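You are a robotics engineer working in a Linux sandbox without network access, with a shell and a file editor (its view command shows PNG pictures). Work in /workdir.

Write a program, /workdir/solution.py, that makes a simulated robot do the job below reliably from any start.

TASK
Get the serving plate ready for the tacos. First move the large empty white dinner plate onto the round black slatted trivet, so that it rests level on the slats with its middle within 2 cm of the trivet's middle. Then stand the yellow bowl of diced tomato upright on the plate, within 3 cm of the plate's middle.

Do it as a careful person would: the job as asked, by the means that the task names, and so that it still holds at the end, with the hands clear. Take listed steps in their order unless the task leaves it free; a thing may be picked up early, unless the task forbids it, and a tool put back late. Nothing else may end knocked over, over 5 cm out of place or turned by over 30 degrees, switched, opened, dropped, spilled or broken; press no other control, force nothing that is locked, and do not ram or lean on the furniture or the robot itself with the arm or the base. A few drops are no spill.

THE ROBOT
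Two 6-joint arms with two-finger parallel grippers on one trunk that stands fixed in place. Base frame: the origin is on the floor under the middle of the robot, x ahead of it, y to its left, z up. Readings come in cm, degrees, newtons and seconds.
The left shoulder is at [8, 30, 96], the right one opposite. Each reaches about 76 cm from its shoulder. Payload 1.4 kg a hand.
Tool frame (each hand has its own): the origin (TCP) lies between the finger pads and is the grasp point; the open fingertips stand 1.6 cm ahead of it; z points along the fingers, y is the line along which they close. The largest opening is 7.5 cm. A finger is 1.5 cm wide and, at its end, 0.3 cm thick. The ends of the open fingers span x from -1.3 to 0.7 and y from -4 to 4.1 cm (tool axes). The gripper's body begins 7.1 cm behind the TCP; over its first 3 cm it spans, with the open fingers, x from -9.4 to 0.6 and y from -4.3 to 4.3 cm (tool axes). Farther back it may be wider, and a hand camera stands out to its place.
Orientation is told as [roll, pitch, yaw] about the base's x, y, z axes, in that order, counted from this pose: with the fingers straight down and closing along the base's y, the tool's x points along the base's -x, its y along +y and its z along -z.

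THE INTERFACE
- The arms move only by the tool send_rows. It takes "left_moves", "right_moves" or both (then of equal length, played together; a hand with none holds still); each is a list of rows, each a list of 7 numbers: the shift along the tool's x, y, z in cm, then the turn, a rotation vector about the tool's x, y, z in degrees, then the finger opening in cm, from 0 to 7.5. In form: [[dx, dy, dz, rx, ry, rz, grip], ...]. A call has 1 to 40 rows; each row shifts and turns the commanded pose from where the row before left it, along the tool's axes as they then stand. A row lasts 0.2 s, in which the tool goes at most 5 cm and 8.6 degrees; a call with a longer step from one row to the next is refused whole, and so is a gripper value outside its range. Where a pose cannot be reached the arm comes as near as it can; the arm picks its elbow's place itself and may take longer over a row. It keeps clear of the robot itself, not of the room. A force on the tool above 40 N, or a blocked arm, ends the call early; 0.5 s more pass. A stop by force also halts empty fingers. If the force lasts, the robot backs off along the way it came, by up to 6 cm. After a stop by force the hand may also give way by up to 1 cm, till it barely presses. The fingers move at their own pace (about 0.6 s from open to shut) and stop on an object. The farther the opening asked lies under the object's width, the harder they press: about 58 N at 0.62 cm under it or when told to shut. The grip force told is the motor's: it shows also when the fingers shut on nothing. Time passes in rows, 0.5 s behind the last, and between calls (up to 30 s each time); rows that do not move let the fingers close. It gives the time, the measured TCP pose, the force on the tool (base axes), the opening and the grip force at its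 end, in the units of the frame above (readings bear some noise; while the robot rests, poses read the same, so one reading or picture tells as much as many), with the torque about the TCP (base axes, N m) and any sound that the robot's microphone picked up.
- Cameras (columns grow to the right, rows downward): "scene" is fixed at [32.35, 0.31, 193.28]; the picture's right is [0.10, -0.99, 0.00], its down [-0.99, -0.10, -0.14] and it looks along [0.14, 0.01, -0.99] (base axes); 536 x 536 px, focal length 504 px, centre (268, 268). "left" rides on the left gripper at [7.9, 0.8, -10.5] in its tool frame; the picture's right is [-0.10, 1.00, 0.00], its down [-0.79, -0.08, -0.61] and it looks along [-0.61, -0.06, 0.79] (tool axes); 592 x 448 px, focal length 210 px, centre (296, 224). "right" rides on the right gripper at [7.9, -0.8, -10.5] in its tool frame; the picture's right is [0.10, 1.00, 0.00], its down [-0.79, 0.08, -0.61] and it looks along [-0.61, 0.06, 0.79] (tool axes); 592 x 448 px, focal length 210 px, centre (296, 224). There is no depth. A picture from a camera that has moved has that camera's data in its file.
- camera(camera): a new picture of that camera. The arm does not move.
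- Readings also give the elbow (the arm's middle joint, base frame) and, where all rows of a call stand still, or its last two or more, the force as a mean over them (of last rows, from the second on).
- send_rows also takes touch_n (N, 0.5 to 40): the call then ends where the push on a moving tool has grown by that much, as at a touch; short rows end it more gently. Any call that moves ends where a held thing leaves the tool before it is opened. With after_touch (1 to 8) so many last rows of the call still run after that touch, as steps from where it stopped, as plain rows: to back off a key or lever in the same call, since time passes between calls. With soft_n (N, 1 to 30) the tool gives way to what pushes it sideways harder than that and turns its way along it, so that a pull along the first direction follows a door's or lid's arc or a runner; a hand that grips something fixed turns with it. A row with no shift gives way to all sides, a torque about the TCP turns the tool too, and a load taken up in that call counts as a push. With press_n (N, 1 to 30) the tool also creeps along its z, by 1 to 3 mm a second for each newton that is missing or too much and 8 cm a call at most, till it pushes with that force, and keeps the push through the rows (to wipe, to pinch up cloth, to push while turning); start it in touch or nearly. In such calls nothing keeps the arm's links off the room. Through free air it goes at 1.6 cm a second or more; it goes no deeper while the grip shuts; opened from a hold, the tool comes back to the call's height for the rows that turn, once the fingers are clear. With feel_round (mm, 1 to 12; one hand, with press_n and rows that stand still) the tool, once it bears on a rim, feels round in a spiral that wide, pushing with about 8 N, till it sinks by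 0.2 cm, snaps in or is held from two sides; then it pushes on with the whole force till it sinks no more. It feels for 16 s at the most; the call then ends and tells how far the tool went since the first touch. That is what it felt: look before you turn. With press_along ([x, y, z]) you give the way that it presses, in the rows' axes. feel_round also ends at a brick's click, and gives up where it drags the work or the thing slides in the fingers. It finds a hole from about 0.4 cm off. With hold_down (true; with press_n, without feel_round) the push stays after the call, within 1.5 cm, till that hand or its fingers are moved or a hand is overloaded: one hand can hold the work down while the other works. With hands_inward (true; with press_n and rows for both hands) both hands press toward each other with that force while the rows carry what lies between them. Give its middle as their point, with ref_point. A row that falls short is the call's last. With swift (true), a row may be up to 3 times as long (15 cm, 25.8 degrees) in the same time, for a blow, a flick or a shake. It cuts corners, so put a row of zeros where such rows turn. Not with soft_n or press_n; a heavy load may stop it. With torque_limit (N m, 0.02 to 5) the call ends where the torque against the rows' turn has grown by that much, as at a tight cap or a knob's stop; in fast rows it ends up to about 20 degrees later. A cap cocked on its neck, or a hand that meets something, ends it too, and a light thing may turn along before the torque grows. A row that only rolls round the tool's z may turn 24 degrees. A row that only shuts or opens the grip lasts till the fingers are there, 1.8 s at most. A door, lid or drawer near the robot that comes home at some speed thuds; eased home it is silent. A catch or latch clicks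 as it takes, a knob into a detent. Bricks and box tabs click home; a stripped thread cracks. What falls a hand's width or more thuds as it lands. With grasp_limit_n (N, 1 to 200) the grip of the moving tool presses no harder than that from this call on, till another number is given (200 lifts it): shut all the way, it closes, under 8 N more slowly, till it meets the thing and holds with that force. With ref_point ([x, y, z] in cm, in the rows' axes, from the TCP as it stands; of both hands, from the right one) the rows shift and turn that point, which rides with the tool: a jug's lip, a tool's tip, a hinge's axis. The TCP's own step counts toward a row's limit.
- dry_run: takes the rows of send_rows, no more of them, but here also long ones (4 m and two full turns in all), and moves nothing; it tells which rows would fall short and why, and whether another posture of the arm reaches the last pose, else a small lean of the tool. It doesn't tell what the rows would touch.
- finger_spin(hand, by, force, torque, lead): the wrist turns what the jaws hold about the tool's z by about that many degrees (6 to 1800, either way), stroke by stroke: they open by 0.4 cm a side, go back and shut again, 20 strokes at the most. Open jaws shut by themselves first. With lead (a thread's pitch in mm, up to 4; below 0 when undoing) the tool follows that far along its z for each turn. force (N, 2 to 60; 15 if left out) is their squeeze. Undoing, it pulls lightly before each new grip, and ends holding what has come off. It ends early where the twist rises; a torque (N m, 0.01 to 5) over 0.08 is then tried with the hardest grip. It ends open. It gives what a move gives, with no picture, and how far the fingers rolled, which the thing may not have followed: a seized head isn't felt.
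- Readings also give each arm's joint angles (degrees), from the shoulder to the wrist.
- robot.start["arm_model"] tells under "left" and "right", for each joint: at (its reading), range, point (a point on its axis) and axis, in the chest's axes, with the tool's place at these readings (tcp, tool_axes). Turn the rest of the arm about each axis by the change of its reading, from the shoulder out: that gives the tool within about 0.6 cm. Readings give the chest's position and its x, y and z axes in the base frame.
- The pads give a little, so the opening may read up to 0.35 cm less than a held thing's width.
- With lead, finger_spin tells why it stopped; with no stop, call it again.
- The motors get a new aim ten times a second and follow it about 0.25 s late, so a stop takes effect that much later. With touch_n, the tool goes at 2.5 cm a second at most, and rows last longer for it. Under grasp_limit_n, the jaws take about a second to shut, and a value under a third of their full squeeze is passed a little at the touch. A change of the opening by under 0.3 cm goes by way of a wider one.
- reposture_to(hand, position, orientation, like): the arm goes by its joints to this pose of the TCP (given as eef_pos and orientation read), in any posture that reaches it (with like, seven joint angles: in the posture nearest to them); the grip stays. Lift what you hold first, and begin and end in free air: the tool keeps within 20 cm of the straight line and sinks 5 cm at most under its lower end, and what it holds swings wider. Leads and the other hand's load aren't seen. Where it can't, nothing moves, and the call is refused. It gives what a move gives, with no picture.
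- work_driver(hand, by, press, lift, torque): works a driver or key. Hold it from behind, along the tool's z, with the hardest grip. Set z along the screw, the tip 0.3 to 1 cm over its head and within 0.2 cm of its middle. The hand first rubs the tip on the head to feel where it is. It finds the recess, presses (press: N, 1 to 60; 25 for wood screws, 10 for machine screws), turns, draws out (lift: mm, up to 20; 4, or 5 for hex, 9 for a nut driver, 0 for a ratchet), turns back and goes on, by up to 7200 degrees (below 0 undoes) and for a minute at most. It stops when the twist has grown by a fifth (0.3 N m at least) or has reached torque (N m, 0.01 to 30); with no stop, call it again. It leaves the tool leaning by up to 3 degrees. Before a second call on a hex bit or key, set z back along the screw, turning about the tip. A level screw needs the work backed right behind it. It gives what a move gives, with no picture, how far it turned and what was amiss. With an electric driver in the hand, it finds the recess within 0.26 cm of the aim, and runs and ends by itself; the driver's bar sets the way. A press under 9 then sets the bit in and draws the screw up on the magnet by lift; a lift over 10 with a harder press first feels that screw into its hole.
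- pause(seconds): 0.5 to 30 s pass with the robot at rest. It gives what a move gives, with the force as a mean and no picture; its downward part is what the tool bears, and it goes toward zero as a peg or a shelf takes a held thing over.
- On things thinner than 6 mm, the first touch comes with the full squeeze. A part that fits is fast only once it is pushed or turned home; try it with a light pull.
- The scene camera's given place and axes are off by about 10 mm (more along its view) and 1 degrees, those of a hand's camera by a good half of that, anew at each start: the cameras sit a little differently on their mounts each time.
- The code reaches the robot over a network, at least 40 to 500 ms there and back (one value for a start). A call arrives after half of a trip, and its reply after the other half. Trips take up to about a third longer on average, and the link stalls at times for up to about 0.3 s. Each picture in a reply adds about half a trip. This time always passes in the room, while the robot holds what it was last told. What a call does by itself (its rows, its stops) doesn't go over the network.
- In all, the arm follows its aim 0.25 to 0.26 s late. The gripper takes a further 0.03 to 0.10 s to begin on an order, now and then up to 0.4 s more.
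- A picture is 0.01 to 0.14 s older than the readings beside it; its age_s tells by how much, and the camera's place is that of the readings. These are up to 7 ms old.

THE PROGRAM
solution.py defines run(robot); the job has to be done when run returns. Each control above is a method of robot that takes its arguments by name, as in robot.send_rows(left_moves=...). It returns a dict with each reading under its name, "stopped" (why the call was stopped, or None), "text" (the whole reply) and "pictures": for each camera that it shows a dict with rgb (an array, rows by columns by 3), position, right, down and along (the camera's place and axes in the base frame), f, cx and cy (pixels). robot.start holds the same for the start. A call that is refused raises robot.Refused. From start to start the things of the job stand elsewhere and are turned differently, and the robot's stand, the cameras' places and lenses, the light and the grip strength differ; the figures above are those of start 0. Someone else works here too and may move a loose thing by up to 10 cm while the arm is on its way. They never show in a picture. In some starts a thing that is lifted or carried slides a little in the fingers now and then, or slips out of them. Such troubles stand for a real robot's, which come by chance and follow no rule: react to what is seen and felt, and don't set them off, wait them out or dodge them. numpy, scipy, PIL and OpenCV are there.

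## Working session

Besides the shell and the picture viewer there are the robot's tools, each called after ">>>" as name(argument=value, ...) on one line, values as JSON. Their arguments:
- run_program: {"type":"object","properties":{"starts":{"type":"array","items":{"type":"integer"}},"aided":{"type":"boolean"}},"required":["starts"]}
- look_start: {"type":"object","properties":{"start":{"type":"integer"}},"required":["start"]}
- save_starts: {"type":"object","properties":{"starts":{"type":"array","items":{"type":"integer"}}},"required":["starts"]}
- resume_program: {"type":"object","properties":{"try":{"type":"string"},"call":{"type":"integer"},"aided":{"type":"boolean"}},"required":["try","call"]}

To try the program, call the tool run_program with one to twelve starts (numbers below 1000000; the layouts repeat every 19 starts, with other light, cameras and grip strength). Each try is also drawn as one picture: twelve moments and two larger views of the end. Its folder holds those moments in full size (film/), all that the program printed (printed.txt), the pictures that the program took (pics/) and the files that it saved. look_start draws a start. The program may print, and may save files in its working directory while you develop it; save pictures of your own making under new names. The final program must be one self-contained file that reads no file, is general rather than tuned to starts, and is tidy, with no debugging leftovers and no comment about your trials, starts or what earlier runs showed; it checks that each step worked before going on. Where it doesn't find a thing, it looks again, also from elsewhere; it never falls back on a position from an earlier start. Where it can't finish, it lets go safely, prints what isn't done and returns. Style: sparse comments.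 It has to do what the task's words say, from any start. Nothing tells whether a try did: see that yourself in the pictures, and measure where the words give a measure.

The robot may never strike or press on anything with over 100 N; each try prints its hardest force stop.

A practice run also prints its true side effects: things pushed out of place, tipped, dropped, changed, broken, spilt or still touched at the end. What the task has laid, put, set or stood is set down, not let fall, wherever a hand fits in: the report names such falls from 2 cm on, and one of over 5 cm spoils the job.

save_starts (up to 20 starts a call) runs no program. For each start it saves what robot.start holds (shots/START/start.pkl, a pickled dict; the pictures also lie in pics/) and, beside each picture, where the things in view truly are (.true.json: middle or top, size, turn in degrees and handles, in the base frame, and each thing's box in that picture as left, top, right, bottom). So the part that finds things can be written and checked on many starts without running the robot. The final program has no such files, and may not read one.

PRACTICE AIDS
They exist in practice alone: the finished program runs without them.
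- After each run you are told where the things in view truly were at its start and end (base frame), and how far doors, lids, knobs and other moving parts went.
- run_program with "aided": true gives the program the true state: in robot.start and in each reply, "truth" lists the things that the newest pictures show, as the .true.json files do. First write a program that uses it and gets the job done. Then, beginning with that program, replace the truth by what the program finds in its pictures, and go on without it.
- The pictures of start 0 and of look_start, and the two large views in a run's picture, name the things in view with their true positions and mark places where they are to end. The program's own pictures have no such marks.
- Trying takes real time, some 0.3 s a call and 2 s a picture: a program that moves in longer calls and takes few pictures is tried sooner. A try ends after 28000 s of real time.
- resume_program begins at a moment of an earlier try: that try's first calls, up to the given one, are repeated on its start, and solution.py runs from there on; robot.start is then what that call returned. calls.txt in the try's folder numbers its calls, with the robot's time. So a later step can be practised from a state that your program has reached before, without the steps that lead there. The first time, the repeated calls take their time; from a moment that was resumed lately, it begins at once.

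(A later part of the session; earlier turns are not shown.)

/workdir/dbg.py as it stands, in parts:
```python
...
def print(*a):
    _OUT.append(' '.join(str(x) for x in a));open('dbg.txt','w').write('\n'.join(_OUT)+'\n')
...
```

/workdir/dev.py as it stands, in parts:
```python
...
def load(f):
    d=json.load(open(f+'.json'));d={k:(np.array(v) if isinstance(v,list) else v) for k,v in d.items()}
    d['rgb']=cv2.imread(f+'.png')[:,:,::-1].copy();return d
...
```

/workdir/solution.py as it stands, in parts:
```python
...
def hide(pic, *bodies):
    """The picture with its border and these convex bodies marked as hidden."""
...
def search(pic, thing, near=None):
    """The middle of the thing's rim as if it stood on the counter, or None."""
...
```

```bash
cd /workdir && python3 - <<'E'
import json,glob,numpy as np
from PIL import Image, ImageDraw
import solution as S
d={124:(51.2,8.7,51.2,8.8,52.1,8.5),125:(47.5,-5.3,48,-5.6,48.8,-5.9),126:(42.9,5.5,43.5,5.4,44.7,5.6),127:(45.1,-3.1,45.8,-3.6,47.1,-3.8),128:(49.1,3.7,48.4,3.6,48.3,3.3),129:(59.9,22.1,59.7,22.3,59,22),130:(41,6.6,41.2,6.7,42.3,6.7),131:(54.5,17,54.1,17.2,53.9,17),132:(51.2,-1.6,51.8,-1.8,52.5,-1.9),133:(49.3,6.3,49.4,6.6,50.6,5.9),134:(49.9,7.9,49.7,7.4,49.8,7.2),135:(47.5,-2,48,-2,49.5,-2.2),136:(55.1,3.7,54.9,3.7,54.6,3.6),137:(43.2,-1.5,43.6,-1.6,44.7,-1.8),138:(55.2,4.5,55,4.3,55,4.2),139:(50.5,-11.3,50.7,-11,51.3,-11.1),140:(52.8,-.4,53.1,-.4,54.2,-.7),141:(54.3,4.1,54.1,3.9,53.9,4.2),142:(44.8,8.5,45.3,8.5,46.3,8.4),143:(51.2,8.7,51.1,8.8,51,8.8),144:(47.5,-5.3,48.1,-5.4,49.1,-5.5),145:(42.9,5.5,43.6,5.4,44.6,5.3),146:(45.1,-3.1,44.9,-3.4,45.5,-3.9),147:(49.1,3.7,48.5,3.8,48.2,3.8)}
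a=np.array(list(d.values()))
print('plate max',np.hypot(*(a[:,:2]-a[:,2:4]).T).max(),'bowl max',np.hypot(*(a[:,4:]-a[:,2:4]).T).max())
for r in ('039_start130','039_start131'):
    print(r)
    for f in sorted(glob.glob(f'runs/{r}/pics/*_scene.png')):
        j=json.load(open(f[:-4]+'.json'))
        pic={k:(np.array(v) if isinstance(v,list) else v) for k,v in j.items()}
        pic['rgb']=np.array(Image.open(f).convert('RGB')); pic=S.hide(pic)
        print(' ',f[-13:-10],[None if (p:=S.search(pic,t)) is None else np.round(p[:2],1).tolist() for t in (S.PLATE,S.TRIVET,S.BOWL)])
ds=sorted(glob.glob('runs/039_*')+glob.glob('runs/040_*'))
M=Image.new('RGB',(6*260,4*260))
for i,r in enumerate(ds):
    im=Image.open(sorted(glob.glob(r+'/film/*.png'))[-1]).convert('RGB');w,h=im.size
    im=im.crop(((w-h)//2,0,(w+h)//2,h)).resize((260,260));ImageDraw.Draw(im).text((4,4),r[-3:],fill=(255,0,255));M.paste(im,(260*(i%6),260*(i//6)))
M.save('ends.png')
E
cmp solution.py runs/040_start147/solution.py && echo same; grep -nE "open\(|pickle|truth|dbg|note\(" solution.py; grep -n "^import\|^from" solution.py
```

```text
plate max 0.8602325267042592 bowl max 1.5132745950421556
039_start130
  000 [[48.8, -19.2], [40.7, 7.6], [44.6, 30.4]]
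  006 [[48.8, -19.2], [40.7, 7.6], [44.6, 30.3]]
  017 [[52.1, -27.5], [40.7, 7.6], [44.6, 30.3]]
  037 [[47.3, -12.3], [40.7, 7.6], [44.6, 30.3]]
  040 [[44.2, -3.4], None, [44.6, 30.3]]
  043 [[41.1, 8.3], None, [44.6, 30.3]]
  047 [[40.8, 8.3], None, [44.6, 30.3]]
  054 [[40.7, 8.1], None, [44.6, 30.3]]
  055 [[40.7, 8.1], None, [44.6, 30.3]]
  069 [[40.7, 8.1], None, [44.5, 30.5]]
  086 [[40.7, 8.1], None, [41.7, 8.3]]
039_start131
  000 [[50.3, -14.4], [53.6, 18.4], [50.9, 39.3]]
  007 [[50.3, -14.4], [53.6, 18.4], [50.9, 39.3]]
  029 [[52.3, -4.0], [53.6, 18.4], [50.9, 39.3]]
  037 [[53.7, 6.1], None, [50.9, 39.3]]
  045 [[54.9, 17.7], None, [50.9, 39.3]]
  049 [[53.8, 18.5], None, [50.9, 39.3]]
  056 [[53.7, 18.4], None, [50.9, 39.3]]
  057 [[53.7, 18.4], None, [50.9, 39.3]]
  073 [[53.7, 18.4], None, [51.3, 39.0]]
  090 [[53.7, 18.4], None, [53.7, 18.2]]
same
5:import re
6:from collections import namedtuple
8:import cv2
9:import numpy as np
10:from scipy import optimize
11:from scipy.spatial.transform import Rotation as Rot
```

View /workdir/ends.png

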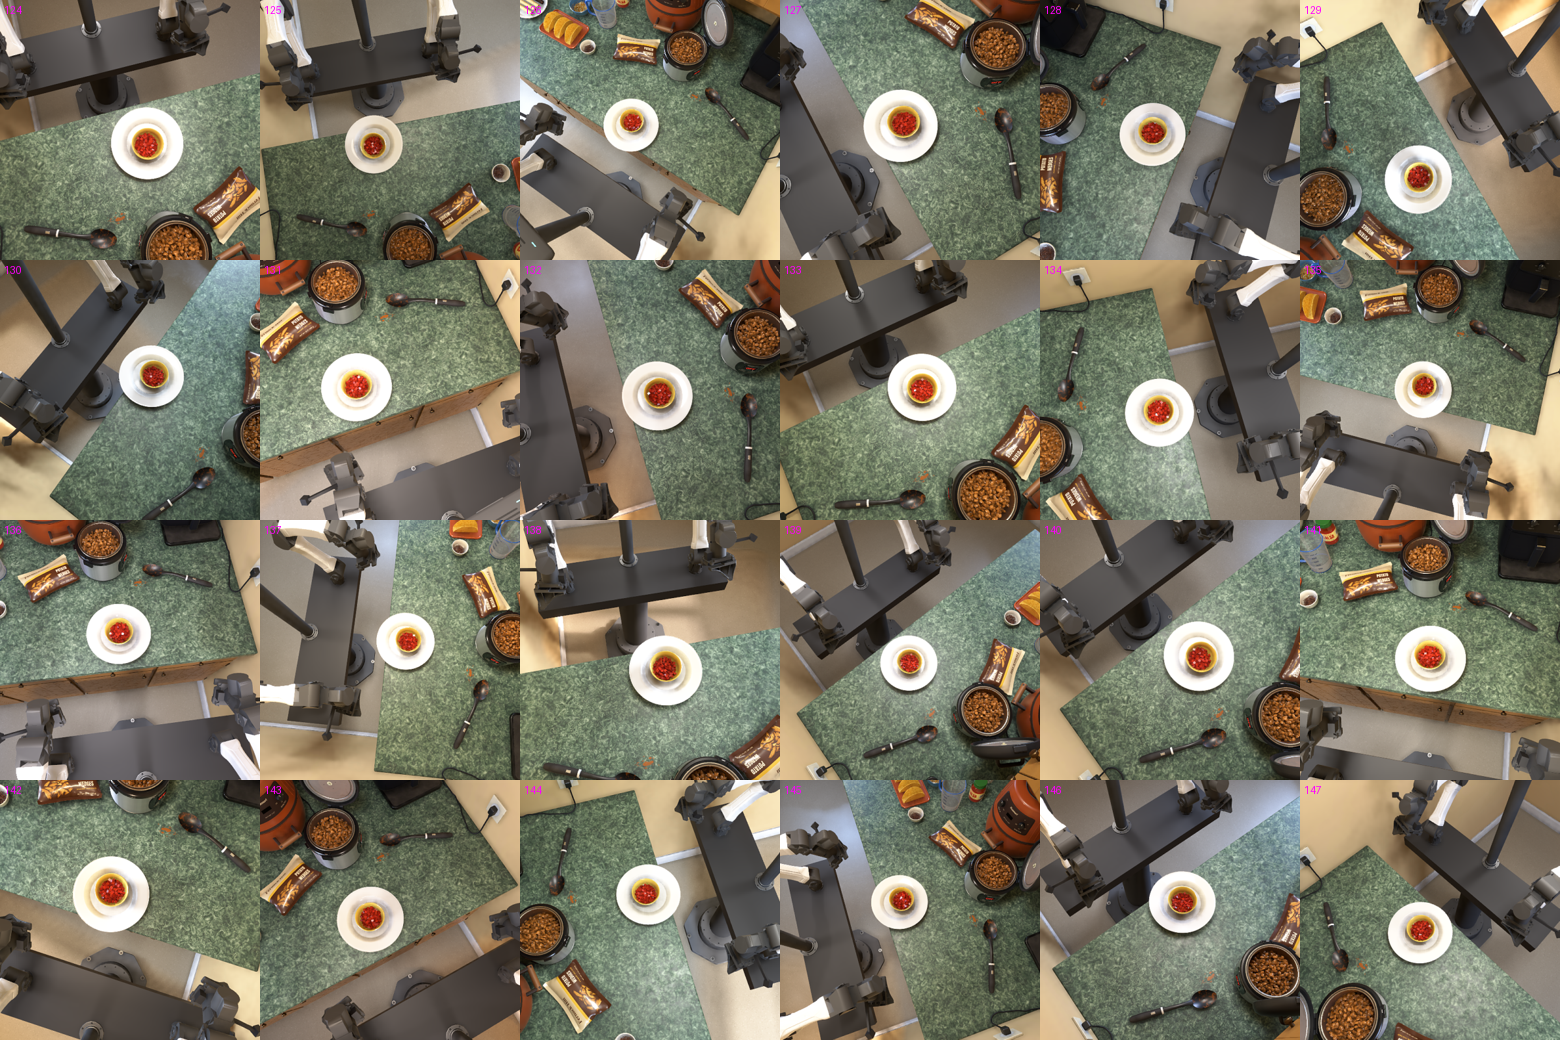

